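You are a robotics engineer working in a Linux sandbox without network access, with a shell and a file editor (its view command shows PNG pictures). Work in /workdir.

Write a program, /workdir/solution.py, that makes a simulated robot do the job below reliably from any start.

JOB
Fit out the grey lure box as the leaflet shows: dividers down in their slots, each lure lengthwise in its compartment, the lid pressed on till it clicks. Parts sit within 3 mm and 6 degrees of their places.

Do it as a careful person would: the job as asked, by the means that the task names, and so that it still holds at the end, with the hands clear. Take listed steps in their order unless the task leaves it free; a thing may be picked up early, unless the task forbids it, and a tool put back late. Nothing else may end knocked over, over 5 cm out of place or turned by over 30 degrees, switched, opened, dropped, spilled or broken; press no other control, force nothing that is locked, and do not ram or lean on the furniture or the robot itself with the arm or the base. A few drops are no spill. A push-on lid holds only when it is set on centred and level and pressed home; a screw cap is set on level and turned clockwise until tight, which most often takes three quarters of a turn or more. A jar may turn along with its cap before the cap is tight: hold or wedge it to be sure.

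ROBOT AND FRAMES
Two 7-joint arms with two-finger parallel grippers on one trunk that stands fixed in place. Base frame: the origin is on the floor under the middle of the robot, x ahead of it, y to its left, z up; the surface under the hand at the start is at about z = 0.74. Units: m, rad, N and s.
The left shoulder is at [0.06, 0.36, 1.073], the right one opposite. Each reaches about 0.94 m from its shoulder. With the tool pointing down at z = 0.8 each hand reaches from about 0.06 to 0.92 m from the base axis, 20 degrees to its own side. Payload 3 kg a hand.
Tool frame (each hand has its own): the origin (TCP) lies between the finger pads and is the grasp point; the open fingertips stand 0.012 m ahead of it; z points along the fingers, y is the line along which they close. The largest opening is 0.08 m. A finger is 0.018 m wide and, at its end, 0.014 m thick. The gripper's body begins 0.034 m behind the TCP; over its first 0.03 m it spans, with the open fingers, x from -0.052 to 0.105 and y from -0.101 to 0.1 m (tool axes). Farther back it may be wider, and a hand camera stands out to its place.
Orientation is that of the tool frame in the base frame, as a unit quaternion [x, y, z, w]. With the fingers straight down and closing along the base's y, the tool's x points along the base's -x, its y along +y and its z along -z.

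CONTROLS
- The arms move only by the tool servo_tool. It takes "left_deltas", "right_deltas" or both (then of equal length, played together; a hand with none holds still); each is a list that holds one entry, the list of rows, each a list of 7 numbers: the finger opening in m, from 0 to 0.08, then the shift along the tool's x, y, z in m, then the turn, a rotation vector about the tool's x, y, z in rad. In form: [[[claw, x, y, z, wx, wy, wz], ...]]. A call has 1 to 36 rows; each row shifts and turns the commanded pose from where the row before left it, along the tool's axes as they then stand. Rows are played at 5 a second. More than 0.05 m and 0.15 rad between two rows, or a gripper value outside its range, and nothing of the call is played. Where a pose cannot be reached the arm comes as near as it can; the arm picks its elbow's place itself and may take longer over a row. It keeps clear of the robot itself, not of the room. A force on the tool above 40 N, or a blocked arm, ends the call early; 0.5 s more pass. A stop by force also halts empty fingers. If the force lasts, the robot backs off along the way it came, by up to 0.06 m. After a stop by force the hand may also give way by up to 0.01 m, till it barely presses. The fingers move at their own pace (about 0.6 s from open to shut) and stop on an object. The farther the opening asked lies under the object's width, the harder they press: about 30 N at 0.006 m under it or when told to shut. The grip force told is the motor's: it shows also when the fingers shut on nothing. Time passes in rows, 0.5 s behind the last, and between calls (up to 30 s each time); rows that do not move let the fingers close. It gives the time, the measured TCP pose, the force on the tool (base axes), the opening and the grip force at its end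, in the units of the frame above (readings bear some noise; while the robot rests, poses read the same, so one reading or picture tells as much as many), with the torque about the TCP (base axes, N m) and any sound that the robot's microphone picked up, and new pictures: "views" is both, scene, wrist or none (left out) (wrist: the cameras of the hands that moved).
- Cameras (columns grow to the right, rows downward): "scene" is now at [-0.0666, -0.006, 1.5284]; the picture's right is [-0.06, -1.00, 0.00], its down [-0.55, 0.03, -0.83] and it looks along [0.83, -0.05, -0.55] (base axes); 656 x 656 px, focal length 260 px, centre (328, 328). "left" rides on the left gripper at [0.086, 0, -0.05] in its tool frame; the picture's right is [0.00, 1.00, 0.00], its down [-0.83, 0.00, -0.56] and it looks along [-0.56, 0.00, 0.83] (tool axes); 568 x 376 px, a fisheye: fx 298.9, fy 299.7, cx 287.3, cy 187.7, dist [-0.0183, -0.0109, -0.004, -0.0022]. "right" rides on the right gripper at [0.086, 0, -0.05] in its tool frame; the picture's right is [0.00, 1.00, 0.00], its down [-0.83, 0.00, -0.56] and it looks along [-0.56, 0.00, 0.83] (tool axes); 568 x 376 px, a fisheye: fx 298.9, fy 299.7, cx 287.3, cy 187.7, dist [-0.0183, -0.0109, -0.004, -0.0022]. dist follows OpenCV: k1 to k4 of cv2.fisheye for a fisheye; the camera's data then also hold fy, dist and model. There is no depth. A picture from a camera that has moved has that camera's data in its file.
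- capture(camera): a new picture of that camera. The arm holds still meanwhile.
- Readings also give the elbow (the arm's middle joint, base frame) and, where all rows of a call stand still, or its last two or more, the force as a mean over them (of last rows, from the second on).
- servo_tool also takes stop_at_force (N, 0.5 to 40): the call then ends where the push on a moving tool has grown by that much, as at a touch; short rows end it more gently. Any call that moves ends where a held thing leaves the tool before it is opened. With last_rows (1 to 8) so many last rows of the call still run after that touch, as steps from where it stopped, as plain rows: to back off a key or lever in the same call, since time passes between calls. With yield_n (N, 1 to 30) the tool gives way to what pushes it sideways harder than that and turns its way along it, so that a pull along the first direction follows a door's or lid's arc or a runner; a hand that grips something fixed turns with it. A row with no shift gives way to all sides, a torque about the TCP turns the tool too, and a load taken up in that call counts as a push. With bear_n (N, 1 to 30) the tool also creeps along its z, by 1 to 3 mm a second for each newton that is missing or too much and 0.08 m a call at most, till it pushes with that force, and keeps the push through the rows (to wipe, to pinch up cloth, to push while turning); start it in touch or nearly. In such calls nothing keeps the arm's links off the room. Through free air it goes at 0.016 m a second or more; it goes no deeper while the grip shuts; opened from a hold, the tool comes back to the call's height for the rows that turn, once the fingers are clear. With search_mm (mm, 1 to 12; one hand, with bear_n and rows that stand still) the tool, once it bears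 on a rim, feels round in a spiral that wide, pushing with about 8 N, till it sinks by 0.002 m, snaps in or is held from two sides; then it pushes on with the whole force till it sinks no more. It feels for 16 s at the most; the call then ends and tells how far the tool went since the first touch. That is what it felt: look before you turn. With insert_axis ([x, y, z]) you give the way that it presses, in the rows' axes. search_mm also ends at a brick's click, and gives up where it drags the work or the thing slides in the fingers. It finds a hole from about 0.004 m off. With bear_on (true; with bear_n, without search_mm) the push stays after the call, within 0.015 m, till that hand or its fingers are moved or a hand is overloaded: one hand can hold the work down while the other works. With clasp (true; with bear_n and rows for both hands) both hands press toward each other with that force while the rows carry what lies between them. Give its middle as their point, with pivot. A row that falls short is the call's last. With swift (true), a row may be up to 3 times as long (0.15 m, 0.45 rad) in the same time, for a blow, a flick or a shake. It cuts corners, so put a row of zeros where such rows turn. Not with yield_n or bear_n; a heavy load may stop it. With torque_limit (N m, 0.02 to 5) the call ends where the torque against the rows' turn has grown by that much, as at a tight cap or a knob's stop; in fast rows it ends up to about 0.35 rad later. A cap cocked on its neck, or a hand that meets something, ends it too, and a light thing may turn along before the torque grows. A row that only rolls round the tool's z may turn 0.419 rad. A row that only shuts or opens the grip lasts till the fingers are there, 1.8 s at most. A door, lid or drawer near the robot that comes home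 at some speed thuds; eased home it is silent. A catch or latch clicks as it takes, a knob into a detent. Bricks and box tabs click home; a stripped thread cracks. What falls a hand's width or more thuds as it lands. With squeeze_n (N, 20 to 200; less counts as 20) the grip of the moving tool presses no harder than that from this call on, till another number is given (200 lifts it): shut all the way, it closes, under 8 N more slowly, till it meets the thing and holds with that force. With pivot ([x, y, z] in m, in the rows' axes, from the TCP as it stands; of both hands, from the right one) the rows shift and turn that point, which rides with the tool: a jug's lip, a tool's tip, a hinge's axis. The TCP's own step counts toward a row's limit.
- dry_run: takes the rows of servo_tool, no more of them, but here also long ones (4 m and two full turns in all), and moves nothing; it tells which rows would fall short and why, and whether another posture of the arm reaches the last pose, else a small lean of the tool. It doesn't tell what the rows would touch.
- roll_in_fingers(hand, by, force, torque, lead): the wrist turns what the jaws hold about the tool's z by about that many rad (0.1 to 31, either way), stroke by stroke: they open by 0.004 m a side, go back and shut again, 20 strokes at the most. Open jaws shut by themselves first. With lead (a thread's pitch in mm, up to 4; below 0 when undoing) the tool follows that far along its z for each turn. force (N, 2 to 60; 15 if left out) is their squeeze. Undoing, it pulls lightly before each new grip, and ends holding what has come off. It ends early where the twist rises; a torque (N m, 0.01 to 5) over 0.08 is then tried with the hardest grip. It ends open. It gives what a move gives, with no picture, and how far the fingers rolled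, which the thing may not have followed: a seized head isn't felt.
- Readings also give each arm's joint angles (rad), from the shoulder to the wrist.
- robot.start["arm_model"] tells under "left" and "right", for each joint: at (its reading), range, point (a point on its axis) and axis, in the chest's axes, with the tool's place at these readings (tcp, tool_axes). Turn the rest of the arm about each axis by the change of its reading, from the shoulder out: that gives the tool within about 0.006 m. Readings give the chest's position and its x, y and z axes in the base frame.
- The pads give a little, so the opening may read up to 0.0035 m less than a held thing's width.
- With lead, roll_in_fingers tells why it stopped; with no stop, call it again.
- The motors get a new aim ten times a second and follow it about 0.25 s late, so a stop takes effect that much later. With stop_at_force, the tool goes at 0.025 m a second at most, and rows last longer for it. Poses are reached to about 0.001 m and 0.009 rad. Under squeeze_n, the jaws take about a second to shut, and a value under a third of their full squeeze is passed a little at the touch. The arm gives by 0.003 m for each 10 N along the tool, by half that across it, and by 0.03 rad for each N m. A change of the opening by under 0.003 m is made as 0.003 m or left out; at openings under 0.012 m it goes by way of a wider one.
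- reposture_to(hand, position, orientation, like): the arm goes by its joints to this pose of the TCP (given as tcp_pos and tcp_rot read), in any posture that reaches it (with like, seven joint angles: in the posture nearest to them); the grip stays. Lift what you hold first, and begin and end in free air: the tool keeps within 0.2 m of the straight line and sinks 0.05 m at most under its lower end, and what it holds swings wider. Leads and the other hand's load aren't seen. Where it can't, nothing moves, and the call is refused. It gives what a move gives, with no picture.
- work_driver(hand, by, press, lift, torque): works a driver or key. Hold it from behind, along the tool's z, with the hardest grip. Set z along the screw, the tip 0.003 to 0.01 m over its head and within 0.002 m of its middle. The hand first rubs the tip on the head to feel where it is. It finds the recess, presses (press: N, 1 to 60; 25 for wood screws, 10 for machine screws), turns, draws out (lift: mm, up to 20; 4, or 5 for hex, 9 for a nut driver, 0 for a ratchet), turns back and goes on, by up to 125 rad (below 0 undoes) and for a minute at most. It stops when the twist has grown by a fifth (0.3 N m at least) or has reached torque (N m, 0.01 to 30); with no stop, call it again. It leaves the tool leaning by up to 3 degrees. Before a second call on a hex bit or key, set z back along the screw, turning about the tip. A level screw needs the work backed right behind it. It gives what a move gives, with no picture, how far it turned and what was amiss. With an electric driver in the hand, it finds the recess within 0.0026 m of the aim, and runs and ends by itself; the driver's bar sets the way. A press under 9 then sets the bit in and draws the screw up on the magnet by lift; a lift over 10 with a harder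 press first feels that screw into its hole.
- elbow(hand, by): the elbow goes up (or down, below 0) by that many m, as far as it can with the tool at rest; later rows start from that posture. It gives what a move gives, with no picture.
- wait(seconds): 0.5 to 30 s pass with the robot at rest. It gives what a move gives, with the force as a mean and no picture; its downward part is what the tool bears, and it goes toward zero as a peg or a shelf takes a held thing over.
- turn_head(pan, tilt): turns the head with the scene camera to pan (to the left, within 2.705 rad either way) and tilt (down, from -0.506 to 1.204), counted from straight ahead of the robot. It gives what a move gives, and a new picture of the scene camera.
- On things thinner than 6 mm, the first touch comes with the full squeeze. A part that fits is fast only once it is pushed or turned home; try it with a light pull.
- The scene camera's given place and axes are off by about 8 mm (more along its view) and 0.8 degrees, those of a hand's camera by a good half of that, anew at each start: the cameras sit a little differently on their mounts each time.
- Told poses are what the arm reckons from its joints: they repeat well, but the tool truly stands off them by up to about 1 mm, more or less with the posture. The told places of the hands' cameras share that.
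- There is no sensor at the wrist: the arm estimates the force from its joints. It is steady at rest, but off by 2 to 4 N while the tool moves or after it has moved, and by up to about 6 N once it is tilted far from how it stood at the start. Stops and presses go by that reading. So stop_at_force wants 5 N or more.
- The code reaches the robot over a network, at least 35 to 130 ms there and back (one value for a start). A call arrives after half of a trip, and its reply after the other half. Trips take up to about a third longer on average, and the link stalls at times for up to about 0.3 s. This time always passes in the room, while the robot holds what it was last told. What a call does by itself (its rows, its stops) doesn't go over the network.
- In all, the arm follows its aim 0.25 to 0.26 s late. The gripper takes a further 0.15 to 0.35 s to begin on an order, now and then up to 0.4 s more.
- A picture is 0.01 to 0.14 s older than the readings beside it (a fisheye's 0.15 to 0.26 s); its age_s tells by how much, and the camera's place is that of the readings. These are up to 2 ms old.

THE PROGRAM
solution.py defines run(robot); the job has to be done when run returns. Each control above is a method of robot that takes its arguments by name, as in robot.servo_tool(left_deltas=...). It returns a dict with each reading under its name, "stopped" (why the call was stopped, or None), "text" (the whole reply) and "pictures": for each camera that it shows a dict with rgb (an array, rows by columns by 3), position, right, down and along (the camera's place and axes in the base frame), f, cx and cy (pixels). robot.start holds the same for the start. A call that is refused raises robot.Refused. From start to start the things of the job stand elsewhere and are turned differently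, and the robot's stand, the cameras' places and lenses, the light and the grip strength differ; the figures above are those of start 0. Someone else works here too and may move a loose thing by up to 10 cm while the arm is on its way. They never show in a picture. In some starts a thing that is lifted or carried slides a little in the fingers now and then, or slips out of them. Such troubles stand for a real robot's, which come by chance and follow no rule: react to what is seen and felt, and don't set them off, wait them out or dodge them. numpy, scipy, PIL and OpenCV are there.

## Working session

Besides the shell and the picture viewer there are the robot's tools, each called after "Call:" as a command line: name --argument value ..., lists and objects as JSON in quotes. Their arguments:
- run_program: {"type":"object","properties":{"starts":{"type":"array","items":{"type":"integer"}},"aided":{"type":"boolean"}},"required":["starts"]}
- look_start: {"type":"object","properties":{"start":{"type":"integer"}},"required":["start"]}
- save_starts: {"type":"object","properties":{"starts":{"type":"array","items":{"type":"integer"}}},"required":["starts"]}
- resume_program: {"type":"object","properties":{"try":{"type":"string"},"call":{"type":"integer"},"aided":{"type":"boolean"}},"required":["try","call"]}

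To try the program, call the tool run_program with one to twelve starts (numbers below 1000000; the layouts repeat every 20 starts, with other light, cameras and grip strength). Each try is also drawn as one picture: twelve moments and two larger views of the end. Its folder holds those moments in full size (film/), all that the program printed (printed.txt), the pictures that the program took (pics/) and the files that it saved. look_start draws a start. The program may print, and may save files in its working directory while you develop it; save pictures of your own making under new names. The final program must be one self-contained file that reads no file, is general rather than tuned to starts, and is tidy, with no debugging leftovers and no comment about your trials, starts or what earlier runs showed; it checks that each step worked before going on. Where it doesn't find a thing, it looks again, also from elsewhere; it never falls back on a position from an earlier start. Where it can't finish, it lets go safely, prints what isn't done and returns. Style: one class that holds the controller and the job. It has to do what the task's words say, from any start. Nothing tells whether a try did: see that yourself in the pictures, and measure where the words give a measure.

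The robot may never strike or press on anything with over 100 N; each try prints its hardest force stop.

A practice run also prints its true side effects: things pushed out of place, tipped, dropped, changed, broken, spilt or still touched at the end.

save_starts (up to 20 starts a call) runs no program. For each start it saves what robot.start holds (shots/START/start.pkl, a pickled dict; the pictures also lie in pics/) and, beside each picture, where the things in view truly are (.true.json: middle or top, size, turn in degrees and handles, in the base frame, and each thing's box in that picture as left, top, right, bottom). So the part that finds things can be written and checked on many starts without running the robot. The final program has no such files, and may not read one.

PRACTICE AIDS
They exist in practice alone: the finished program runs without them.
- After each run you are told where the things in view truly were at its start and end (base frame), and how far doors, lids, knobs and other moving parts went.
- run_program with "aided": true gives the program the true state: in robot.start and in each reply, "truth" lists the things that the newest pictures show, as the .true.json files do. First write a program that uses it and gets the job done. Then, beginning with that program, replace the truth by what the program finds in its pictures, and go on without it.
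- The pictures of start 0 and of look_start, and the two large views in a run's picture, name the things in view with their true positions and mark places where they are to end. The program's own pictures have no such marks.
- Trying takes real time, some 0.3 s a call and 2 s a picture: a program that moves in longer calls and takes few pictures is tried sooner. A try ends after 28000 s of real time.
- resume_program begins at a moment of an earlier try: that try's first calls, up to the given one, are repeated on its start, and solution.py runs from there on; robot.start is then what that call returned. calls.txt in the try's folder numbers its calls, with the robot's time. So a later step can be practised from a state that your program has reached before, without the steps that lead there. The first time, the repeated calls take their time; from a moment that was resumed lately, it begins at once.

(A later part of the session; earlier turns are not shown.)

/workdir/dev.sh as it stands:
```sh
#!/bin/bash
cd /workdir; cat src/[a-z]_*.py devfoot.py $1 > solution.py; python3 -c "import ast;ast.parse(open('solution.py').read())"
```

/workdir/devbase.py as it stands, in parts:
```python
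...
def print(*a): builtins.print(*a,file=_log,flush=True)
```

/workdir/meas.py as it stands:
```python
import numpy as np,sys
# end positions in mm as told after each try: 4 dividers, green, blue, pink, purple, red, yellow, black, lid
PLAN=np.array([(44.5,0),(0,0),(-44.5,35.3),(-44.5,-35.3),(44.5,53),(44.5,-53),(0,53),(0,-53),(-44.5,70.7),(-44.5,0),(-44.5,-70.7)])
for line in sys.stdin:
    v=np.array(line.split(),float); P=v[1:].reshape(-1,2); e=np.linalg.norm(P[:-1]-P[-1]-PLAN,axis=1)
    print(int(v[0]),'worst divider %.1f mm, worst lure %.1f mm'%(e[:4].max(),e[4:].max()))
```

```bash
cd /workdir && cat src/g_job.py
```

```text
    # ------------------------------------------------------------------ the steps of the job
    # Each step tells whether it has seen its work done; if not, it is called again.

    def survey(self):
        """Moves both hands out of the way and finds the box, the board and the parts."""
        for hand in ("right", "left"):
            self.hand = hand
            self.park()
        view = self.find_box()
        self.box_home = self.box
        self.board = self.spot_board(view)
        self.rack = sorted(self.loose_parts(view, "divider"),
                           key=lambda pose: np.linalg.norm((pose - self.box)[:2]))
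        self.racked = list(self.rack)
        self.note_parts(view, self.board, 0.5)
        return True

    def divider_is_down(self, slot):
        """Looks whether a divider stands in a slot, no higher than it should."""
        self.use(self.slot_pose(slot))
        view = self.look_into_box(self.slot_pose(slot) + [0, 0.045 * self.SIDE[self.hand], 0, 0])
        goal = self.slot_pose(slot)
        pose, share = self.fit_part(view, self.parts["divider"], goal, (0, 0, 10 * MM, 0))
        if share > 0.3 and -7 * MM < pose[2] - goal[2] < 3 * MM:
            self.filled.add(slot)
            self.divider_out = False
        return slot in self.filled

    def set_divider(self, slot):
        """Takes a divider, steers its foot over a slot and feels it down."""
        if self.divider_out and self.divider_is_down(slot):
            return True
        stray = self.find_stray() if self.divider_out else None
        depth = self.take_from_rack(slot) if stray is None else self.take_stray(*stray)
        if depth is None:
            return False
        height = self.RIM + depth + 10 * MM
        self.carry("divider", self.at_height(max(height, self.pose()[2])))
        self.carry("divider", np.r_[self.slot_pose(slot)[:2], height, self.box[3], 0, 0])
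        for nudge in self.grid([0, 1, -1], [0, 0.8, -0.8], [0]) * MM:
            self.steer_divider(slot, nudge, depth, height - 4 * MM, 8 * MM if stray else 2.5 * MM)
            seat = self.box[2] - self.BOX_DEPTH + depth
            self.lower(seat - 5 * MM, 6)
            if seat + 2.5 * MM < self.pose()[2] < seat + self.BOX_DEPTH - 6 * MM:
                self.lower(seat - 5 * MM, 15, 2 * MM)
            if self.pose()[2] < seat + 2.5 * MM:
                self.release()
                self.seen["divider"] = self.slot_pose(slot)
                self.rise()
                return self.divider_is_down(slot)
            self.carry("divider", self.at_height(height))
        raise RuntimeError("the divider does not enter its slot")

    def take_from_rack(self, slot):
        """Grips the divider nearest to the box; gives how far its foot lies ahead of the TCP."""
        if self.racked:
            self.seen["divider"] = self.racked[0]
        self.divider_out = True
        divider = self.find("divider")
        self.racked = [pose for pose in self.racked
                       if not self.covers(pose, self.RACK_PLACE, divider[:3])]
        self.use(divider, self.slot_pose(slot))
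        divider = self.pick_up("divider", divider)
        return self.pose()[2] - divider[2] + self.DIVIDER[2] / 2

    def steer_divider(self, slot, nudge, depth, height, leeway):
        """Brings the held divider's foot over a slot by what the hand's camera shows of both."""
        for _ in range(3):
            view = self.look()
            self.see_box(view)
            foot = self.divider_foot(view, depth)
            if abs(foot[0]) > leeway:
                raise RuntimeError("the divider slid in the fingers")
            way = (self.slot_pose(slot)[:3] + nudge - self.from_tool(view.pose, foot))[:2]
            self.carry("divider", np.r_[view.pose[:2] + way, height, self.box[3], 0, 0])
            if np.linalg.norm(way) < 1 * MM:
                return

    def look_for_packed(self, name):
        """Looks into a lure's compartment; gives the picture and the lure's pose or None."""
        self.use(self.goal_of(name))
        view = self.look_into_box(self.goal_of(name))
        return view, self.packed_lure(view, name)

    def is_packed(self, name):
        """Looks for a lure in its compartment; unless it shows, sweeps it in and feels for it."""
        if self.look_for_packed(name)[1] is not None:
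            return True
        self.sweep(name)
        goal = self.goal_of(name)
        return self.look_for_packed(name)[1] is not None or self.drag(name, goal, goal) is not None

    def pack_lure(self, name):
        """Takes a lure to its compartment and lets it fall from the rim: no grip fits inside."""
        part = self.parts[name]
        if self.over_box(name) and self.is_packed(name):
            return True
        lure = self.find(name)
        self.use(lure, self.goal_of(name))
        if not self.has_room(name, lure) and self.make_room(name, lure):
            return False
        lure = self.pick_up(name, lure)
        view = self.look()
        way = 1 if np.cos(lure[3] - view.pose[3]) < 0 else -1
        gripped = np.r_[self.to_tool(view.pose, lure[:3]), np.pi * (way > 0)]
        before = self.seat_in_hand(view, part, gripped)
        self.carry(name, self.at_height(max(self.CLEAR, view.pose[2] + 0.03)))
        for pose in self.way_to_compartment(name, self.box[3] + way * np.pi / 2):
            self.carry(name, np.r_[self.from_tool(pose, [-gripped[0], 0, 0]), pose[3:]])
        view = self.look()
        if not self.shows_dividers(view):
            self.see_box(view)
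        now = self.seat_in_hand(view, part, before, np.arange(-36, 37, 12) * MM)
        held = (gripped + now - before)[:3] * [1, 0, 1]
        drop = np.r_[self.place(self.goal_of(name), [-part.lead, 0, 0])[:2],
                     self.box[2] + self.FINGERTIP + 2.5 * MM,
                     self.box[3] + way * np.pi / 2, way * part.slant, 0]
        drop[:2] -= (self.axes(drop) @ held)[:2]
        self.move(drop, 5 * MM, stop_at_force=6)
        self.release()
        self.seen[name] = self.goal_of(name)
        self.rise(self.CLEAR + 0.02)
        return self.is_packed(name)

    def centre_lure(self, name):
        """Slides a packed lure to its place, and rolls it over unless it lies on its side.

        An upright lure feels higher, but the pencil is too round for that: it is told by its eye.
        """
        view, lure = self.look_for_packed(name)
        goal = self.goal_of(name)
        if lure is None:
            lure = goal
        elif (name in self.felt and np.linalg.norm((goal - lure)[:2]) < 1.3 * MM
              and abs(self.wrap(goal[3] - lure[3], np.pi)) < 3 * DEG):
            upright = self.LURES[name][0] == "pencil" and not self.shows_eye(view, lure)
            return not (upright and self.roll_over(name, view, lure))
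        self.felt.discard(name)
        higher = self.drag(name, lure, goal)
        if higher is not None:
            self.felt.add(name)
            if higher > self.ROLLED:
                self.roll_over(name, view, lure)
        return False

    def close_lid(self):
        """Sets the lid on centred and level, and presses it till it clicks."""
        self.lid_out = True
        handle = self.find("lid")
        beside = self.place(self.box, [0, 0.25, self.parts["lid"].middle - self.BOX[2]])
        self.use(handle, self.box, beside)
        handle = self.pick_up("lid", handle)
        if not self.clicked:
            turn = np.pi / 2 * np.sign(self.pose()[3] - self.box[3])
            if handle[2] > beside[2] + 6 * MM:
                self.lay_lid_flat(np.r_[beside, self.box[3] + turn])
                return False
            self.set_lid_on(handle, turn)
        for force in (25, 35):
            self.lower(self.pose()[2] - 20 * MM, force, 2 * MM)
            if self.clicked:
                self.release()
                return True
        raise RuntimeError("the lid does not click")

    def lay_lid_flat(self, place):
        """Lays the held lid on the board: one that has leant on the box hangs askew in the hand."""
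        over = np.r_[place[:2], self.CLEAR + 0.06, place[3], 0, 0]
        self.carry("lid", self.at_height(over[2]))
        self.carry("lid", over)
        self.lower(place[2] + self.parts["lid"].grip[2], 6, 15 * MM)
        self.release()
        self.seen["lid"] = place
        self.rise(over[2])

    def set_lid_on(self, handle, turn):
        """Carries the held lid over the box and lowers it till its skirt is round the rim."""
        part = self.parts["lid"]
        view = self.look()
        held = self.seat_in_hand(view, part, np.r_[self.to_tool(view.pose, handle[:3]), 0])
        over = np.r_[self.box[:2], self.CLEAR + 0.035, self.box[3] + turn, 0, 0]
        self.carry("lid", self.at_height(over[2]))
        self.carry("lid", np.r_[self.from_tool(over, [0.045, 0, 0]), over[3:]])
        view = self.look()
        self.see_box(view)
        if np.linalg.norm((self.seat_in_hand(view, part, held) - held)[:3]) > 1.5 * MM:
            raise RuntimeError("the lid slid in the fingers")
        shut = self.box[2] + part.middle - self.LID_SKIRT + held[2]
        over = np.r_[self.box[:2], shut + 20 * MM, self.box[3] + turn, 0, 0]
        over[:2] -= (self.axes(over) @ held[:3])[:2]
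        for _ in range(2):
            self.carry("lid", over)
        self.lower(shut - 8 * MM, 6, 3 * MM)
        if self.pose()[2] > shut + 5 * MM:
            raise RuntimeError("the lid does not go over the box's rim")

    # ------------------------------------------------------------------ the job

    def persist(self, step, *arguments):
        """Repeats a step till it is done. After a trouble it lets go and finds the box anew."""
        for _ in range(self.TRIES):
            try:
                if self.troubled:
                    self.withdraw()
                    view = self.find_box()
                    if self.board is not None:
                        self.note_parts(view, self.board, 0.5)
                    self.troubled = False
                if step(*arguments):
                    return True
            except self.troubles as trouble:
                print("Trouble:", trouble)
                self.troubled = True
        return False

    def work_through(self, stage):
        """Does a stage's steps, then once more those that failed; gives the names of those left."""
        for _ in range(2):
            stage = {title: step for title, step in stage.items() if not self.persist(*step)}
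        return list(stage)

    def run(self):
        """Works through the leaflet's stages in order; one that lacks a part ends the job."""
        centring = {f"centring the {name} lure": (self.centre_lure, name) for name in self.LURES}
        stages = [
            {"finding the box": (self.survey,)},
            {f"divider {number}": (self.set_divider, slot)
             for number, slot in enumerate(self.SLOTS, 1)},
            {f"the {name} lure": (self.pack_lure, name) for name in self.LURES},
            centring,
            {"the lid": (self.close_lid,)},
        ]
        undone = []
        for stage in stages:
            undone += self.work_through(stage) if set(undone) <= set(centring) else stage
        undone += [f"laying the {name} lure on its side" for name, rolls in self.rolls.items()
                   if rolls > self.ROLLS]
        try:
            self.withdraw()
        except self.troubles as trouble:
            undone.append(f"taking the hand clear ({trouble})")
        print("Not done: " + ", ".join(undone) if undone else "The box is fitted out.")


def run(robot):
    LureBoxJob(robot).run()
```

```bash
cd /workdir && cat src/[a-z]_*.py | md5sum && ./dev.sh && md5sum solution.py
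```

```text
772e9e8aa5991e73e94312173f1e4eb5  -
cc5f8b5ed34aa16848b58dfb477daa55  solution.py
```

Call:
run_program --starts '[412]'

```text
start 412: the program ran to its end; ended at 493 s after 361 calls; force stops 0; side effects: none; picture: runs/082_start412/film.png
truly, at the start (base frame, m): orange divider middle [0.408, -0.115, 0.771], turned -90.0 degrees; orange divider middle [0.408, -0.157, 0.771], turned -90.0 degrees; orange divider middle [0.408, -0.199, 0.771], turned -90.0 degrees; orange divider middle [0.408, -0.241, 0.771], turned -90.0 degrees; green minnow lure middle [0.53, -0.145, 0.762], turned -75.0 degrees; blue minnow lure middle [0.605, 0.11, 0.762], turned -75.0 degrees; pink popper lure middle [0.475, -0.145, 0.763], turned -88.0 degrees; purple pencil lure middle [0.605, -0.02, 0.762], turned -74.0 degrees; red crankbait lure middle [0.475, -0.255, 0.763], turned -80.0 degrees; yellow crankbait lure middle [0.625, 0.22, 0.763], turned -80.0 degrees; black crankbait lure middle [0.585, -0.145, 0.763], turned -80.0 degrees; clear lid middle [0.458, 0.343, 0.767], turned 24.0 degrees; grey lure box middle [0.475, 0.05, 0.771], turned -90.0 degrees; lure packing board middle [0.52, 0.05, 0.753], turned -90.0 degrees; lure box leaflet middle [0.811, 0.065, 0.873], turned -95.0 degrees
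truly, at the end (base frame, m): orange divider middle [0.517, 0.05, 0.772], turned -90.0 degrees; orange divider middle [0.473, 0.051, 0.772], turned -90.0 degrees; orange divider middle [0.43, 0.086, 0.772], turned -90.0 degrees; orange divider middle [0.429, 0.015, 0.772], turned -90.0 degrees; green minnow lure middle [0.518, 0.104, 0.766], turned -74.0 degrees; blue minnow lure middle [0.517, -0.002, 0.766], turned -74.0 degrees; pink popper lure middle [0.473, 0.103, 0.767], turned -89.0 degrees; purple pencil lure middle [0.474, -0.002, 0.766], turned -73.0 degrees; red crankbait lure middle [0.429, 0.121, 0.767], turned -79.0 degrees; yellow crankbait lure middle [0.429, 0.05, 0.767], turned -80.0 degrees; black crankbait lure middle [0.429, -0.021, 0.767], turned -80.0 degrees; clear lid middle [0.473, 0.05, 0.794], turned 90.0 degrees
Trouble: the lid left the fingers
The box is fitted out.
```

```bash
cd /workdir && cp final_v3.py solution.py && md5sum solution.py && cat t59.py; wc -l runs/081_start412/calls.txt; ls runs/081_start412/pics/*.png | sed 's/.*\///' | tr '\n' ' '; echo; cat runs/081_start412/pics/339_right.json 2>/dev/null | head -30; echo "412 517 50 473 51 430 86 429 15 518 104 517 -2 473 103 474 -2 429 121 429 50 429 -21 473 50" | python3 meas.py
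```

```text
772e9e8aa5991e73e94312173f1e4eb5  solution.py
import sys,glob,cv2,numpy as np
d=sys.argv[1]; lo,hi=int(sys.argv[2]),int(sys.argv[3])
fs=[f for f in sorted(glob.glob(d+'/pics/*.png')) if lo<=int(f.split('/')[-1][:3])<=hi]
ims=[]
for f in fs:
    im=cv2.imread(f)[:,60:508]; cv2.putText(im,f.split('/')[-1],(5,20),0,0.6,(0,255,255),2); ims.append(cv2.resize(im,None,fx=0.75,fy=0.75,interpolation=cv2.INTER_AREA))
while len(ims)%4: ims.append(ims[0]*0)
cv2.imwrite('v/m.png',np.vstack([np.hstack(ims[i:i+4]) for i in range(0,len(ims),4)])); print(len(fs))
418 runs/081_start412/calls.txt
000_left.png 000_right.png 000_scene.png 007_left.png 008_left.png 011_left.png 013_left.png 015_left.png 018_left.png 020_left.png 026_left.png 034_left.png 036_left.png 039_left.png 045_left.png 047_left.png 049_left.png 057_left.png 059_left.png 062_left.png 073_left.png 076_left.png 078_left.png 081_left.png 083_left.png 088_right.png 089_right.png 092_right.png 094_right.png 096_right.png 099_right.png 101_right.png 103_right.png 106_right.png 130_right.png 133_right.png 135_right.png 137_right.png 154_right.png 157_right.png 159_right.png 161_right.png 189_left.png 196_left.png 198_left.png 200_left.png 205_left.png 208_left.png 214_left.png 216_left.png 219_left.png 224_left.png 229_left.png 235_left.png 237_left.png 239_left.png 245_left.png 249_left.png 254_left.png 256_left.png 259_left.png 264_left.png 268_left.png 274_left.png 276_left.png 278_left.png 283_left.png 288_left.png 294_left.png 296_left.png 298_left.png 304_left.png 310_left.png 315_left.png 320_right.png 322_right.png 327_right.png 333_right.png 339_right.png 343_left.png 352_left.png 354_left.png 359_left.png 364_left.png 370_left.png 372_left.png 380_left.png 382_left.png 391_left.png 393_left.png 401_left.png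 403_left.png 412_left.png 414_left.png 422_left.png 424_left.png 432_left.png 434_left.png 443_left.png 445_left.png 447_left.png 452_left.png 455_left.png 
{"position": [0.4002, 0.1176, 0.9064], "right": [-0.0009, 1.0, 0.0046], "down": [0.9263, -0.001, 0.3768], "along": [0.3768, 0.0046, -0.9263], "f": 298.9, "cx": 287.3, "cy": 187.7, "fy": 299.7, "dist": [-0.0183, -0.0109, -0.004, -0.0022], "model": "fisheye", "age_s": 0.195}412 worst divider 1.7 mm, worst lure 1.4 mm
```

```bash
cd /workdir && python3 t59.py runs/081_start412 62 161
```

```text
23
```

View /workdir/v/m.png

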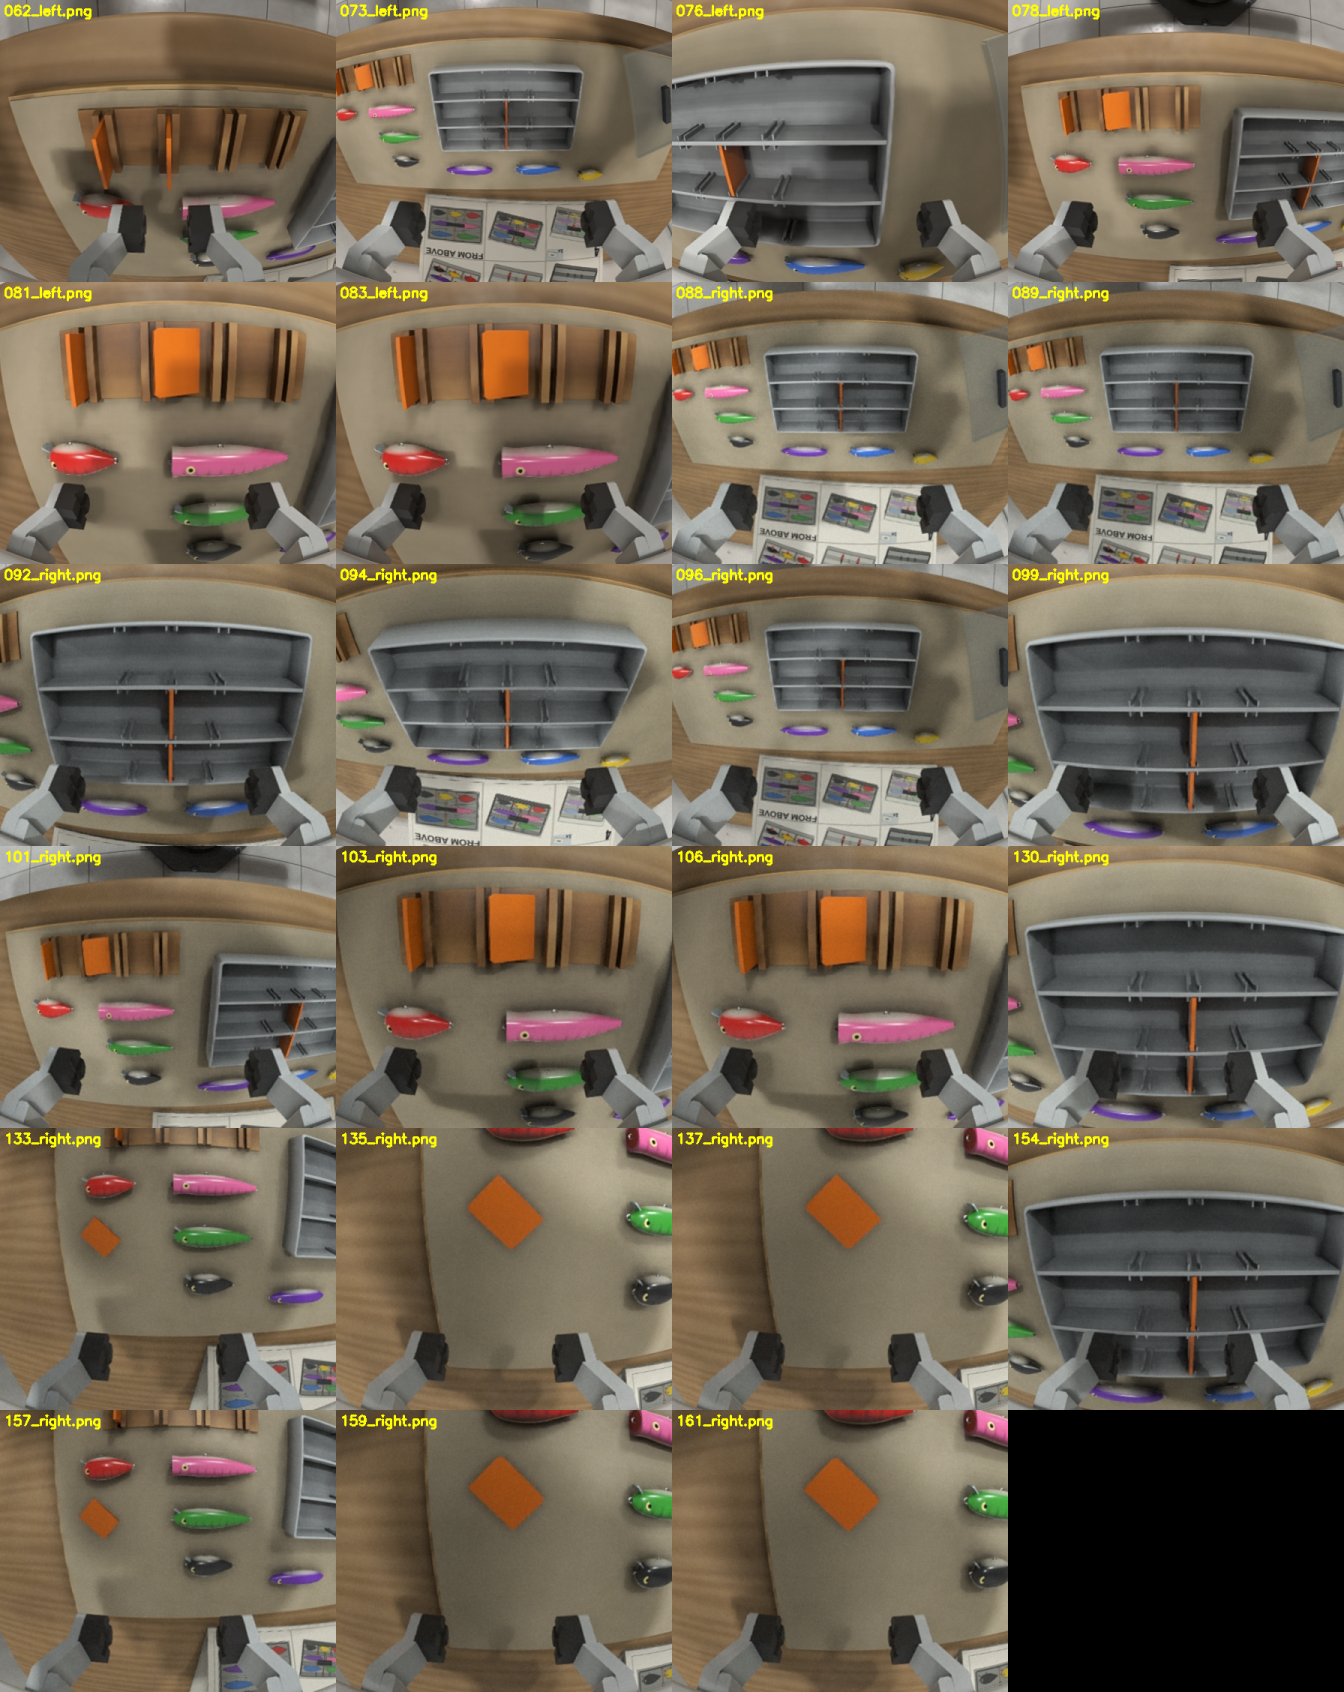

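Call:
run_program --starts '[500,501,502,503,504,505,506,507,508,509]'

```text
start 500: the program ran to its end; ended at 503 s after 350 calls; force stops 0; side effects: none; picture: runs/083_start500/film.png
truly, at the start (base frame, m): orange divider middle [0.558, -0.215, 0.771], turned -90.0 degrees; orange divider middle [0.558, -0.257, 0.771], turned -90.0 degrees; orange divider middle [0.558, -0.299, 0.771], turned -90.0 degrees; orange divider middle [0.558, -0.341, 0.771], turned -90.0 degrees; green minnow lure middle [0.68, -0.245, 0.762], turned -76.0 degrees; blue minnow lure middle [0.755, 0.01, 0.762], turned -76.0 degrees; pink popper lure middle [0.625, -0.245, 0.763], turned -88.0 degrees; purple pencil lure middle [0.755, -0.12, 0.762], turned -76.0 degrees; red crankbait lure middle [0.625, -0.355, 0.763], turned -81.0 degrees; yellow crankbait lure middle [0.775, 0.12, 0.763], turned -81.0 degrees; black crankbait lure middle [0.735, -0.245, 0.763], turned -81.0 degrees; clear lid middle [0.625, 0.223, 0.767], turned 61.0 degrees; grey lure box middle [0.625, -0.05, 0.771], turned -90.0 degrees; lure packing board middle [0.67, -0.05, 0.753], turned -90.0 degrees
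truly, at the end (base frame, m): orange divider middle [0.668, -0.05, 0.772], turned -90.0 degrees; orange divider middle [0.624, -0.049, 0.772], turned -90.0 degrees; orange divider middle [0.579, -0.014, 0.772], turned -90.0 degrees; orange divider middle [0.58, -0.085, 0.772], turned -90.0 degrees; green minnow lure middle [0.669, 0.004, 0.766], turned -75.0 degrees; blue minnow lure middle [0.669, -0.102, 0.766], turned -75.0 degrees; pink popper lure middle [0.624, 0.003, 0.767], turned -90.0 degrees; purple pencil lure middle [0.624, -0.102, 0.766], turned -74.0 degrees; red crankbait lure middle [0.579, 0.021, 0.767], turned -80.0 degrees; yellow crankbait lure middle [0.579, -0.05, 0.767], turned -79.0 degrees; black crankbait lure middle [0.581, -0.12, 0.767], turned -81.0 degrees; clear lid middle [0.624, -0.049, 0.794], turned 90.0 degrees
The box is fitted out.

start 501: the program ran to its end; ended at 490 s after 366 calls; force stops 0; side effects: none; picture: runs/083_start501/film.png
truly, at the start (base frame, m): orange divider middle [0.558, -0.015, 0.771], turned -90.0 degrees; orange divider middle [0.558, -0.057, 0.771], turned -90.0 degrees; orange divider middle [0.558, -0.099, 0.771], turned -90.0 degrees; orange divider middle [0.558, -0.141, 0.771], turned -90.0 degrees; green minnow lure middle [0.68, -0.045, 0.762], turned -75.0 degrees; blue minnow lure middle [0.755, 0.21, 0.762], turned -75.0 degrees; pink popper lure middle [0.625, -0.045, 0.763], turned -88.0 degrees; purple pencil lure middle [0.755, 0.08, 0.762], turned -74.0 degrees; red crankbait lure middle [0.625, -0.155, 0.763], turned -80.0 degrees; yellow crankbait lure middle [0.775, 0.32, 0.763], turned -80.0 degrees; black crankbait lure middle [0.735, -0.045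, 0.763], turned -80.0 degrees; clear lid middle [0.605, 0.495, 0.767], turned 104.0 degrees; grey lure box middle [0.625, 0.15, 0.771], turned -90.0 degrees; lure packing board middle [0.67, 0.15, 0.753], turned -90.0 degrees; lure box leaflet middle [0.946, 0.172, 0.873], turned -93.0 degrees
truly, at the end (base frame, m): orange divider middle [0.669, 0.153, 0.772], turned -91.0 degrees; orange divider middle [0.625, 0.152, 0.772], turned -90.0 degrees; orange divider middle [0.581, 0.187, 0.772], turned -90.0 degrees; orange divider middle [0.581, 0.117, 0.772], turned -90.0 degrees; green minnow lure middle [0.67, 0.205, 0.766], turned -76.0 degrees; blue minnow lure middle [0.67, 0.101, 0.766], turned -76.0 degrees; pink popper lure middle [0.626, 0.205, 0.767], turned -88.0 degrees; purple pencil lure middle [0.626, 0.1, 0.766], turned -76.0 degrees; red crankbait lure middle [0.581, 0.223, 0.767], turned -81.0 degrees; yellow crankbait lure middle [0.581, 0.153, 0.767], turned -81.0 degrees; black crankbait lure middle [0.579, 0.08, 0.767], turned -84.0 degrees; clear lid middle [0.625, 0.152, 0.794], turned 90.0 degrees
The box is fitted out.

start 502: the program ran to its end; ended at 523 s after 402 calls; force stops 0; side effects: none; picture: runs/083_start502/film.png
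truly, at the start (base frame, m): orange divider middle [0.408, -0.165, 0.771], turned -90.0 degrees; orange divider middle [0.408, -0.207, 0.771], turned -90.0 degrees; orange divider middle [0.408, -0.249, 0.771], turned -90.0 degrees; orange divider middle [0.408, -0.291, 0.771], turned -90.0 degrees; green minnow lure middle [0.53, -0.195, 0.762], turned -75.0 degrees; blue minnow lure middle [0.605, 0.06, 0.762], turned -75.0 degrees; pink popper lure middle [0.475, -0.195, 0.763], turned -88.0 degrees; purple pencil lure middle [0.605, -0.07, 0.762], turned -75.0 degrees; red crankbait lure middle [0.475, -0.305, 0.763], turned -81.0 degrees; yellow crankbait lure middle [0.625, 0.17, 0.763], turned -81.0 degrees; black crankbait lure middle [0.585, -0.195, 0.763], turned -81.0 degrees; clear lid middle [0.466, 0.24, 0.767], turned -14.0 degrees; grey lure box middle [0.475, 0.0, 0.771], turned -90.0 degrees; lure packing board middle [0.52, 0.0, 0.753], turned -90.0 degrees; lure box leaflet middle [0.819, 0.022, 0.873], turned -88.0 degrees
truly, at the end (base frame, m): orange divider middle [0.519, 0.001, 0.772], turned -90.0 degrees; orange divider middle [0.475, 0.002, 0.772], turned -90.0 degrees; orange divider middle [0.43, 0.037, 0.772], turned -90.0 degrees; orange divider middle [0.431, -0.034, 0.772], turned -90.0 degrees; green minnow lure middle [0.519, 0.054, 0.766], turned -75.0 degrees; blue minnow lure middle [0.519, -0.051, 0.766], turned -75.0 degrees; pink popper lure middle [0.475, 0.053, 0.767], turned -89.0 degrees; purple pencil lure middle [0.475, -0.051, 0.766], turned -74.0 degrees; red crankbait lure middle [0.431, 0.072, 0.767], turned -79.0 degrees; yellow crankbait lure middle [0.43, 0.001, 0.767], turned -80.0 degrees; black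 crankbait lure middle [0.431, -0.069, 0.767], turned -81.0 degrees; clear lid middle [0.475, 0.001, 0.794], turned -90.0 degrees
Trouble: the lid slid in the fingers
The box is fitted out.

start 503: the program ran to its end; ended at 486 s after 353 calls; force stops 0; side effects: none; picture: runs/083_start503/film.png
truly, at the start (base frame, m): orange divider middle [0.508, -0.165, 0.771], turned -90.0 degrees; orange divider middle [0.508, -0.207, 0.771], turned -90.0 degrees; orange divider middle [0.508, -0.249, 0.771], turned -90.0 degrees; orange divider middle [0.508, -0.291, 0.771], turned -90.0 degrees; green minnow lure middle [0.63, -0.195, 0.762], turned -76.0 degrees; blue minnow lure middle [0.705, 0.06, 0.762], turned -76.0 degrees; pink popper lure middle [0.575, -0.195, 0.763], turned -88.0 degrees; purple pencil lure middle [0.705, -0.07, 0.762], turned -76.0 degrees; red crankbait lure middle [0.575, -0.305, 0.763], turned -81.0 degrees; yellow crankbait lure middle [0.725, 0.17, 0.763], turned -81.0 degrees; black crankbait lure middle [0.685, -0.195, 0.763], turned -81.0 degrees; clear lid middle [0.58, 0.252, 0.767], turned -90.0 degrees; grey lure box middle [0.575, 0.0, 0.771], turned -90.0 degrees; lure packing board middle [0.62, 0.0, 0.753], turned -90.0 degrees
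truly, at the end (base frame, m): orange divider middle [0.618, 0.0, 0.772], turned -90.0 degrees; orange divider middle [0.574, 0.001, 0.772], turned -90.0 degrees; orange divider middle [0.531, 0.036, 0.772], turned -90.0 degrees; orange divider middle [0.53, -0.035, 0.772], turned -90.0 degrees; green minnow lure middle [0.619, 0.053, 0.766], turned -74.0 degrees; blue minnow lure middle [0.619, -0.052, 0.766], turned -75.0 degrees; pink popper lure middle [0.575, 0.053, 0.767], turned -89.0 degrees; purple pencil lure middle [0.575, -0.052, 0.766], turned -74.0 degrees; red crankbait lure middle [0.531, 0.071, 0.767], turned -80.0 degrees; yellow crankbait lure middle [0.53, 0.002, 0.767], turned -82.0 degrees; black crankbait lure middle [0.531, -0.07, 0.767], turned -80.0 degrees; clear lid middle [0.575, 0.001, 0.794], turned -90.0 degrees
Trouble: the purple left the fingers
The box is fitted out.

start 504: the program ran to its end; ended at 556 s after 378 calls; force stops 0; side effects: none; picture: runs/083_start504/film.png
truly, at the start (base frame, m): orange divider middle [0.508, -0.215, 0.771], turned -90.0 degrees; orange divider middle [0.508, -0.257, 0.771], turned -90.0 degrees; orange divider middle [0.508, -0.299, 0.771], turned -90.0 degrees; orange divider middle [0.508, -0.341, 0.771], turned -90.0 degrees; green minnow lure middle [0.63, -0.245, 0.762], turned -75.0 degrees; blue minnow lure middle [0.705, 0.01, 0.762], turned -75.0 degrees; pink popper lure middle [0.575, -0.245, 0.763], turned -88.0 degrees; purple pencil lure middle [0.705, -0.12, 0.762], turned -74.0 degrees; red crankbait lure middle [0.575, -0.355, 0.763], turned -80.0 degrees; yellow crankbait lure middle [0.725, 0.12, 0.763], turned -80.0 degrees; black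 crankbait lure middle [0.685, -0.245, 0.763], turned -80.0 degrees; clear lid middle [0.557, 0.187, 0.767], turned 91.0 degrees; grey lure box middle [0.575, -0.05, 0.771], turned -90.0 degrees; lure packing board middle [0.62, -0.05, 0.753], turned -90.0 degrees; lure box leaflet middle [0.918, -0.063, 0.873], turned -91.0 degrees
truly, at the end (base frame, m): orange divider middle [0.617, -0.049, 0.772], turned -90.0 degrees; orange divider middle [0.573, -0.049, 0.772], turned -90.0 degrees; orange divider middle [0.529, -0.014, 0.772], turned -90.0 degrees; orange divider middle [0.529, -0.084, 0.772], turned -90.0 degrees; green minnow lure middle [0.617, 0.002, 0.766], turned -73.0 degrees; blue minnow lure middle [0.618, -0.101, 0.766], turned -73.0 degrees; pink popper lure middle [0.574, 0.002, 0.767], turned -89.0 degrees; purple pencil lure middle [0.573, -0.102, 0.766], turned -72.0 degrees; red crankbait lure middle [0.529, 0.021, 0.767], turned -78.0 degrees; yellow crankbait lure middle [0.529, -0.05, 0.767], turned -79.0 degrees; black crankbait lure middle [0.529, -0.12, 0.767], turned -81.0 degrees; clear lid middle [0.573, -0.049, 0.794], turned 90.0 degrees
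Trouble: the blue lay too near the leaflet
Trouble: the blue lay too near the leaflet
Trouble: the blue lay too near the leaflet
The box is fitted out.

start 505: the program ran to its end; ended at 492 s after 386 calls; force stops 0; side effects: none; picture: runs/083_start505/film.png
truly, at the start (base frame, m): orange divider middle [0.408, -0.015, 0.771], turned -90.0 degrees; orange divider middle [0.408, -0.057, 0.771], turned -90.0 degrees; orange divider middle [0.408, -0.099, 0.771], turned -90.0 degrees; orange divider middle [0.408, -0.141, 0.771], turned -90.0 degrees; green minnow lure middle [0.53, -0.045, 0.762], turned -73.0 degrees; blue minnow lure middle [0.605, 0.21, 0.762], turned -73.0 degrees; pink popper lure middle [0.475, -0.045, 0.763], turned -88.0 degrees; purple pencil lure middle [0.605, 0.08, 0.762], turned -73.0 degrees; red crankbait lure middle [0.475, -0.155, 0.763], turned -79.0 degrees; yellow crankbait lure middle [0.625, 0.32, 0.763], turned -79.0 degrees; black crankbait lure middle [0.585, -0.045, 0.763], turned -79.0 degrees; clear lid middle [0.435, 0.463, 0.767], turned 114.0 degrees; grey lure box middle [0.475, 0.15, 0.771], turned -90.0 degrees; lure packing board middle [0.52, 0.15, 0.753], turned -90.0 degrees; lure box leaflet middle [0.8, 0.119, 0.873], turned -85.0 degrees
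truly, at the end (base frame, m): orange divider middle [0.515, 0.152, 0.772], turned -91.0 degrees; orange divider middle [0.472, 0.153, 0.772], turned -91.0 degrees; orange divider middle [0.428, 0.188, 0.772], turned -91.0 degrees; orange divider middle [0.427, 0.118, 0.772], turned -90.0 degrees; green minnow lure middle [0.516, 0.205, 0.766], turned -73.0 degrees; blue minnow lure middle [0.516, 0.1, 0.766], turned -73.0 degrees; pink popper lure middle [0.473, 0.206, 0.767], turned -90.0 degrees; purple pencil lure middle [0.472, 0.101, 0.766], turned -73.0 degrees; red crankbait lure middle [0.428, 0.223, 0.767], turned -80.0 degrees; yellow crankbait lure middle [0.427, 0.153, 0.767], turned -80.0 degrees; black crankbait lure middle [0.427, 0.083, 0.767], turned -81.0 degrees; clear lid middle [0.472, 0.153, 0.794], turned 89.0 degrees; grey lure box middle [0.472, 0.153, 0.771], turned -91.0 degrees
Trouble: the divider slid in the fingers
Trouble: the blue left the fingers
The box is fitted out.

start 506: the program ran to its end; ended at 427 s after 332 calls; force stops 0; side effects: none; picture: runs/083_start506/film.png
truly, at the start (base frame, m): orange divider middle [0.408, -0.165, 0.771], turned -90.0 degrees; orange divider middle [0.408, -0.207, 0.771], turned -90.0 degrees; orange divider middle [0.408, -0.249, 0.771], turned -90.0 degrees; orange divider middle [0.408, -0.291, 0.771], turned -90.0 degrees; green minnow lure middle [0.53, -0.195, 0.762], turned -76.0 degrees; blue minnow lure middle [0.605, 0.06, 0.762], turned -76.0 degrees; pink popper lure middle [0.475, -0.195, 0.763], turned -88.0 degrees; purple pencil lure middle [0.605, -0.07, 0.762], turned -76.0 degrees; red crankbait lure middle [0.475, -0.305, 0.763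], turned -81.0 degrees; yellow crankbait lure middle [0.625, 0.17, 0.763], turned -81.0 degrees; black crankbait lure middle [0.585, -0.195, 0.763], turned -81.0 degrees; clear lid middle [0.48, 0.252, 0.767], turned -90.0 degrees; lure box leaflet middle [0.795, 0.017, 0.873], turned -88.0 degrees; lure packing board middle [0.52, 0.0, 0.753], turned -90.0 degrees; grey lure box middle [0.475, 0.0, 0.771], turned -90.0 degrees
truly, at the end (base frame, m): orange divider middle [0.519, 0.0, 0.772], turned -90.0 degrees; orange divider middle [0.476, 0.0, 0.772], turned -90.0 degrees; orange divider middle [0.431, 0.035, 0.772], turned -90.0 degrees; orange divider middle [0.431, -0.035, 0.772], turned -90.0 degrees; green minnow lure middle [0.519, 0.054, 0.766], turned -74.0 degrees; blue minnow lure middle [0.52, -0.052, 0.766], turned -73.0 degrees; pink popper lure middle [0.475, 0.053, 0.767], turned -89.0 degrees; purple pencil lure middle [0.475, -0.053, 0.766], turned -73.0 degrees; red crankbait lure middle [0.431, 0.07, 0.767], turned -78.0 degrees; yellow crankbait lure middle [0.431, 0.0, 0.767], turned -78.0 degrees; black crankbait lure middle [0.432, -0.071, 0.767], turned -81.0 degrees; clear lid middle [0.475, 0.0, 0.794], turned -90.0 degrees
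The box is fitted out.

start 507: the program ran to its end; ended at 469 s after 359 calls; force stops 0; side effects: none; picture: runs/083_start507/film.png
truly, at the start (base frame, m): orange divider middle [0.458, -0.065, 0.771], turned -90.0 degrees; orange divider middle [0.458, -0.107, 0.771], turned -90.0 degrees; orange divider middle [0.458, -0.149, 0.771], turned -90.0 degrees; orange divider middle [0.458, -0.191, 0.771], turned -90.0 degrees; green minnow lure middle [0.58, -0.095, 0.762], turned -76.0 degrees; blue minnow lure middle [0.655, 0.16, 0.762], turned -76.0 degrees; pink popper lure middle [0.525, -0.095, 0.763], turned -88.0 degrees; purple pencil lure middle [0.655, 0.03, 0.762], turned -76.0 degrees; red crankbait lure middle [0.525, -0.205, 0.763], turned -81.0 degrees; yellow crankbait lure middle [0.675, 0.27, 0.763], turned -81.0 degrees; black crankbait lure middle [0.635, -0.095, 0.763], turned -81.0 degrees; clear lid middle [0.53, 0.352, 0.767], turned -90.0 degrees; grey lure box middle [0.525, 0.1, 0.771], turned -90.0 degrees; lure packing board middle [0.57, 0.1, 0.753], turned -90.0 degrees
truly, at the end (base frame, m): orange divider middle [0.568, 0.1, 0.772], turned -90.0 degrees; orange divider middle [0.524, 0.1, 0.772], turned -90.0 degrees; orange divider middle [0.48, 0.136, 0.772], turned -90.0 degrees; orange divider middle [0.48, 0.065, 0.772], turned -90.0 degrees; green minnow lure middle [0.57, 0.152, 0.766], turned -77.0 degrees; blue minnow lure middle [0.569, 0.047, 0.766], turned -77.0 degrees; pink popper lure middle [0.525, 0.152, 0.767], turned -89.0 degrees; purple pencil lure middle [0.525, 0.047, 0.766], turned -77.0 degrees; red crankbait lure middle [0.48, 0.17, 0.767], turned -83.0 degrees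; yellow crankbait lure middle [0.48, 0.101, 0.767], turned -82.0 degrees; black crankbait lure middle [0.479, 0.028, 0.767], turned -85.0 degrees; clear lid middle [0.524, 0.1, 0.794], turned -90.0 degrees
Trouble: the divider slid in the fingers
The box is fitted out.

start 508: the program ran to its end; ended at 524 s after 370 calls; force stops 0; side effects: none; picture: runs/083_start508/film.png
truly, at the start (base frame, m): orange divider middle [0.508, -0.065, 0.771], turned -90.0 degrees; orange divider middle [0.508, -0.107, 0.771], turned -90.0 degrees; orange divider middle [0.508, -0.149, 0.771], turned -90.0 degrees; orange divider middle [0.508, -0.191, 0.771], turned -90.0 degrees; green minnow lure middle [0.63, -0.095, 0.762], turned -77.0 degrees; blue minnow lure middle [0.705, 0.16, 0.762], turned -77.0 degrees; pink popper lure middle [0.575, -0.095, 0.763], turned -88.0 degrees; purple pencil lure middle [0.705, 0.03, 0.762], turned -77.0 degrees; red crankbait lure middle [0.575, -0.205, 0.763], turned -82.0 degrees; yellow crankbait lure middle [0.725, 0.27, 0.763], turned -82.0 degrees; black crankbait lure middle [0.685, -0.095, 0.763], turned -82.0 degrees; clear lid middle [0.588, 0.378, 0.767], turned -99.0 degrees; grey lure box middle [0.575, 0.1, 0.771], turned -90.0 degrees; lure packing board middle [0.62, 0.1, 0.753], turned -90.0 degrees
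truly, at the end (base frame, m): orange divider middle [0.62, 0.1, 0.772], turned -90.0 degrees; orange divider middle [0.576, 0.1, 0.772], turned -90.0 degrees; orange divider middle [0.531, 0.136, 0.772], turned -90.0 degrees; orange divider middle [0.532, 0.065, 0.772], turned -90.0 degrees; green minnow lure middle [0.62, 0.153, 0.766], turned -75.0 degrees; blue minnow lure middle [0.621, 0.047, 0.766], turned -76.0 degrees; pink popper lure middle [0.574, 0.153, 0.767], turned -89.0 degrees; purple pencil lure middle [0.576, 0.047, 0.766], turned -75.0 degrees; red crankbait lure middle [0.532, 0.171, 0.767], turned -80.0 degrees; yellow crankbait lure middle [0.531, 0.1, 0.767], turned -80.0 degrees; black crankbait lure middle [0.531, 0.029, 0.767], turned -83.0 degrees; clear lid middle [0.575, 0.1, 0.794], turned -90.0 degrees
Trouble: the red left the fingers
Trouble: the lid slid in the fingers
The box is fitted out.

start 509: the program ran to its end; ended at 435 s after 340 calls; force stops 0; side effects: none; picture: runs/083_start509/film.png
truly, at the start (base frame, m): orange divider middle [0.408, -0.165, 0.771], turned -90.0 degrees; orange divider middle [0.408, -0.207, 0.771], turned -90.0 degrees; orange divider middle [0.408, -0.249, 0.771], turned -90.0 degrees; orange divider middle [0.408, -0.291, 0.771], turned -90.0 degrees; green minnow lure middle [0.53, -0.195, 0.762], turned -75.0 degrees; blue minnow lure middle [0.605, 0.06, 0.762], turned -75.0 degrees; pink popper lure middle [0.475, -0.195, 0.763], turned -88.0 degrees; purple pencil lure middle [0.605, -0.07, 0.762], turned -74.0 degrees; red crankbait lure middle [0.475, -0.305, 0.763], turned -80.0 degrees; yellow crankbait lure middle [0.625, 0.17, 0.763], turned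 -80.0 degrees; black crankbait lure middle [0.585, -0.195, 0.763], turned -80.0 degrees; clear lid middle [0.455, 0.266, 0.767], turned 58.0 degrees; grey lure box middle [0.475, 0.0, 0.771], turned -90.0 degrees; lure packing board middle [0.52, 0.0, 0.753], turned -90.0 degrees; lure box leaflet middle [0.809, 0.055, 0.873], turned -97.0 degrees
truly, at the end (base frame, m): orange divider middle [0.512, -0.003, 0.772], turned -91.0 degrees; orange divider middle [0.468, -0.002, 0.772], turned -91.0 degrees; orange divider middle [0.425, 0.033, 0.772], turned -91.0 degrees; orange divider middle [0.424, -0.037, 0.772], turned -91.0 degrees; green minnow lure middle [0.513, 0.05, 0.766], turned -72.0 degrees; blue minnow lure middle [0.512, -0.055, 0.766], turned -72.0 degrees; pink popper lure middle [0.469, 0.05, 0.767], turned -89.0 degrees; purple pencil lure middle [0.468, -0.054, 0.766], turned -71.0 degrees; red crankbait lure middle [0.425, 0.07, 0.767], turned -78.0 degrees; yellow crankbait lure middle [0.424, -0.002, 0.767], turned -77.0 degrees; black crankbait lure middle [0.424, -0.071, 0.767], turned -79.0 degrees; clear lid middle [0.469, -0.002, 0.794], turned 90.0 degrees
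The box is fitted out.
```

```bash
cd /workdir && python3 meas.py <<'E'
500 668 -50 624 -49 579 -14 580 -85 669 4 669 -102 624 3 624 -102 579 21 579 -50 581 -120 624 -49
501 669 153 625 152 581 187 581 117 670 205 670 101 626 205 626 100 581 223 581 153 579 80 625 152
502 519 1 475 2 430 37 431 -34 519 54 519 -51 475 53 475 -51 431 72 430 1 431 -69 475 1
503 618 0 574 1 531 36 530 -35 619 53 619 -52 575 53 575 -52 531 71 530 2 531 -70 575 1
504 617 -49 573 -49 529 -14 529 -84 617 2 618 -101 574 2 573 -102 529 21 529 -50 529 -120 573 -49
505 515 152 472 153 428 188 427 118 516 205 516 100 473 206 472 101 428 223 427 153 427 83 472 153
506 519 0 476 0 431 35 431 -35 519 54 520 -52 475 53 475 -53 431 70 431 0 432 -71 475 0
507 568 100 524 100 480 136 480 65 570 152 569 47 525 152 525 47 480 170 480 101 479 28 524 100
508 620 100 576 100 531 136 532 65 620 153 621 47 574 153 576 47 532 171 531 100 531 29 575 100
509 512 -3 468 -2 425 33 424 -37 513 50 512 -55 469 50 468 -54 425 70 424 -2 424 -71 469 -2
E
python3 - <<'E'
import numpy as np
# told turns (green, blue, pink, purple, red, yellow, black) at the start, lying lengthwise on the board, and at the end
S={500:([76,76,88,76,81,81,81],[75,75,90,74,80,79,81]),501:([75,75,88,74,80,80,80],[76,76,88,76,81,81,84]),502:([75,75,88,75,81,81,81],[75,75,89,74,79,80,81]),503:([76,76,88,76,81,81,81],[74,75,89,74,80,82,80]),504:([75,75,88,74,80,80,80],[73,73,89,72,78,79,81]),505:([73,73,88,73,79,79,79],[73,73,90,73,80,80,81]),506:([76,76,88,76,81,81,81],[74,73,89,73,78,78,81]),507:([76,76,88,76,81,81,81],[77,77,89,77,83,82,85]),508:([77,77,88,77,82,82,82],[75,76,89,75,80,80,83]),509:([75,75,88,74,80,80,80],[72,72,89,71,78,77,79])}
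for k,(a,b) in S.items(): print(k,np.abs(np.array(a)-b).max())
E
python3 - <<'E'
import glob,cv2,numpy as np
ims=[]
for s in range(500,510):
    fs=sorted(glob.glob(f'/workdir/runs/083_start{s}/pics/*_[lr]*.png'))
    best=None
    for f in fs[-16:]:
        im=cv2.imread(f); hsv=cv2.cvtColor(im,cv2.COLOR_BGR2HSV)
        H,S=hsv[...,0].astype(int)*2,hsv[...,1]
        sc=min(((abs(H-h)<15)&(S>110)).sum() for h in (117,221,266,333))
        if best is None or sc>=best[0]: best=(sc,f,im)
    im=best[2].copy(); cv2.putText(im,f'{s} '+best[1].split('/')[-1],(5,20),0,0.6,(0,255,255),2); ims.append(im)
ims+= [ims[0]*0]*2
cv2.imwrite('/workdir/v/m.png',np.vstack([np.hstack(ims[i:i+3]) for i in range(0,12,3)]))
E
md5sum solution.py runs/083_start500/solution.py
```

```text
500 worst divider 1.1 mm, worst lure 1.5 mm
501 worst divider 1.1 mm, worst lure 2.1 mm
502 worst divider 1.0 mm, worst lure 1.1 mm
503 worst divider 1.8 mm, worst lure 1.1 mm
504 worst divider 0.6 mm, worst lure 2.2 mm
505 worst divider 1.8 mm, worst lure 1.1 mm
506 worst divider 1.0 mm, worst lure 1.5 mm
507 worst divider 0.9 mm, worst lure 1.8 mm
508 worst divider 1.5 mm, worst lure 1.5 mm
509 worst divider 1.8 mm, worst lure 1.8 mm
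500 2
501 4
502 2
503 2
504 2
505 2
506 3
507 4
508 2
509 3
772e9e8aa5991e73e94312173f1e4eb5  solution.py
772e9e8aa5991e73e94312173f1e4eb5  runs/083_start500/solution.py
```

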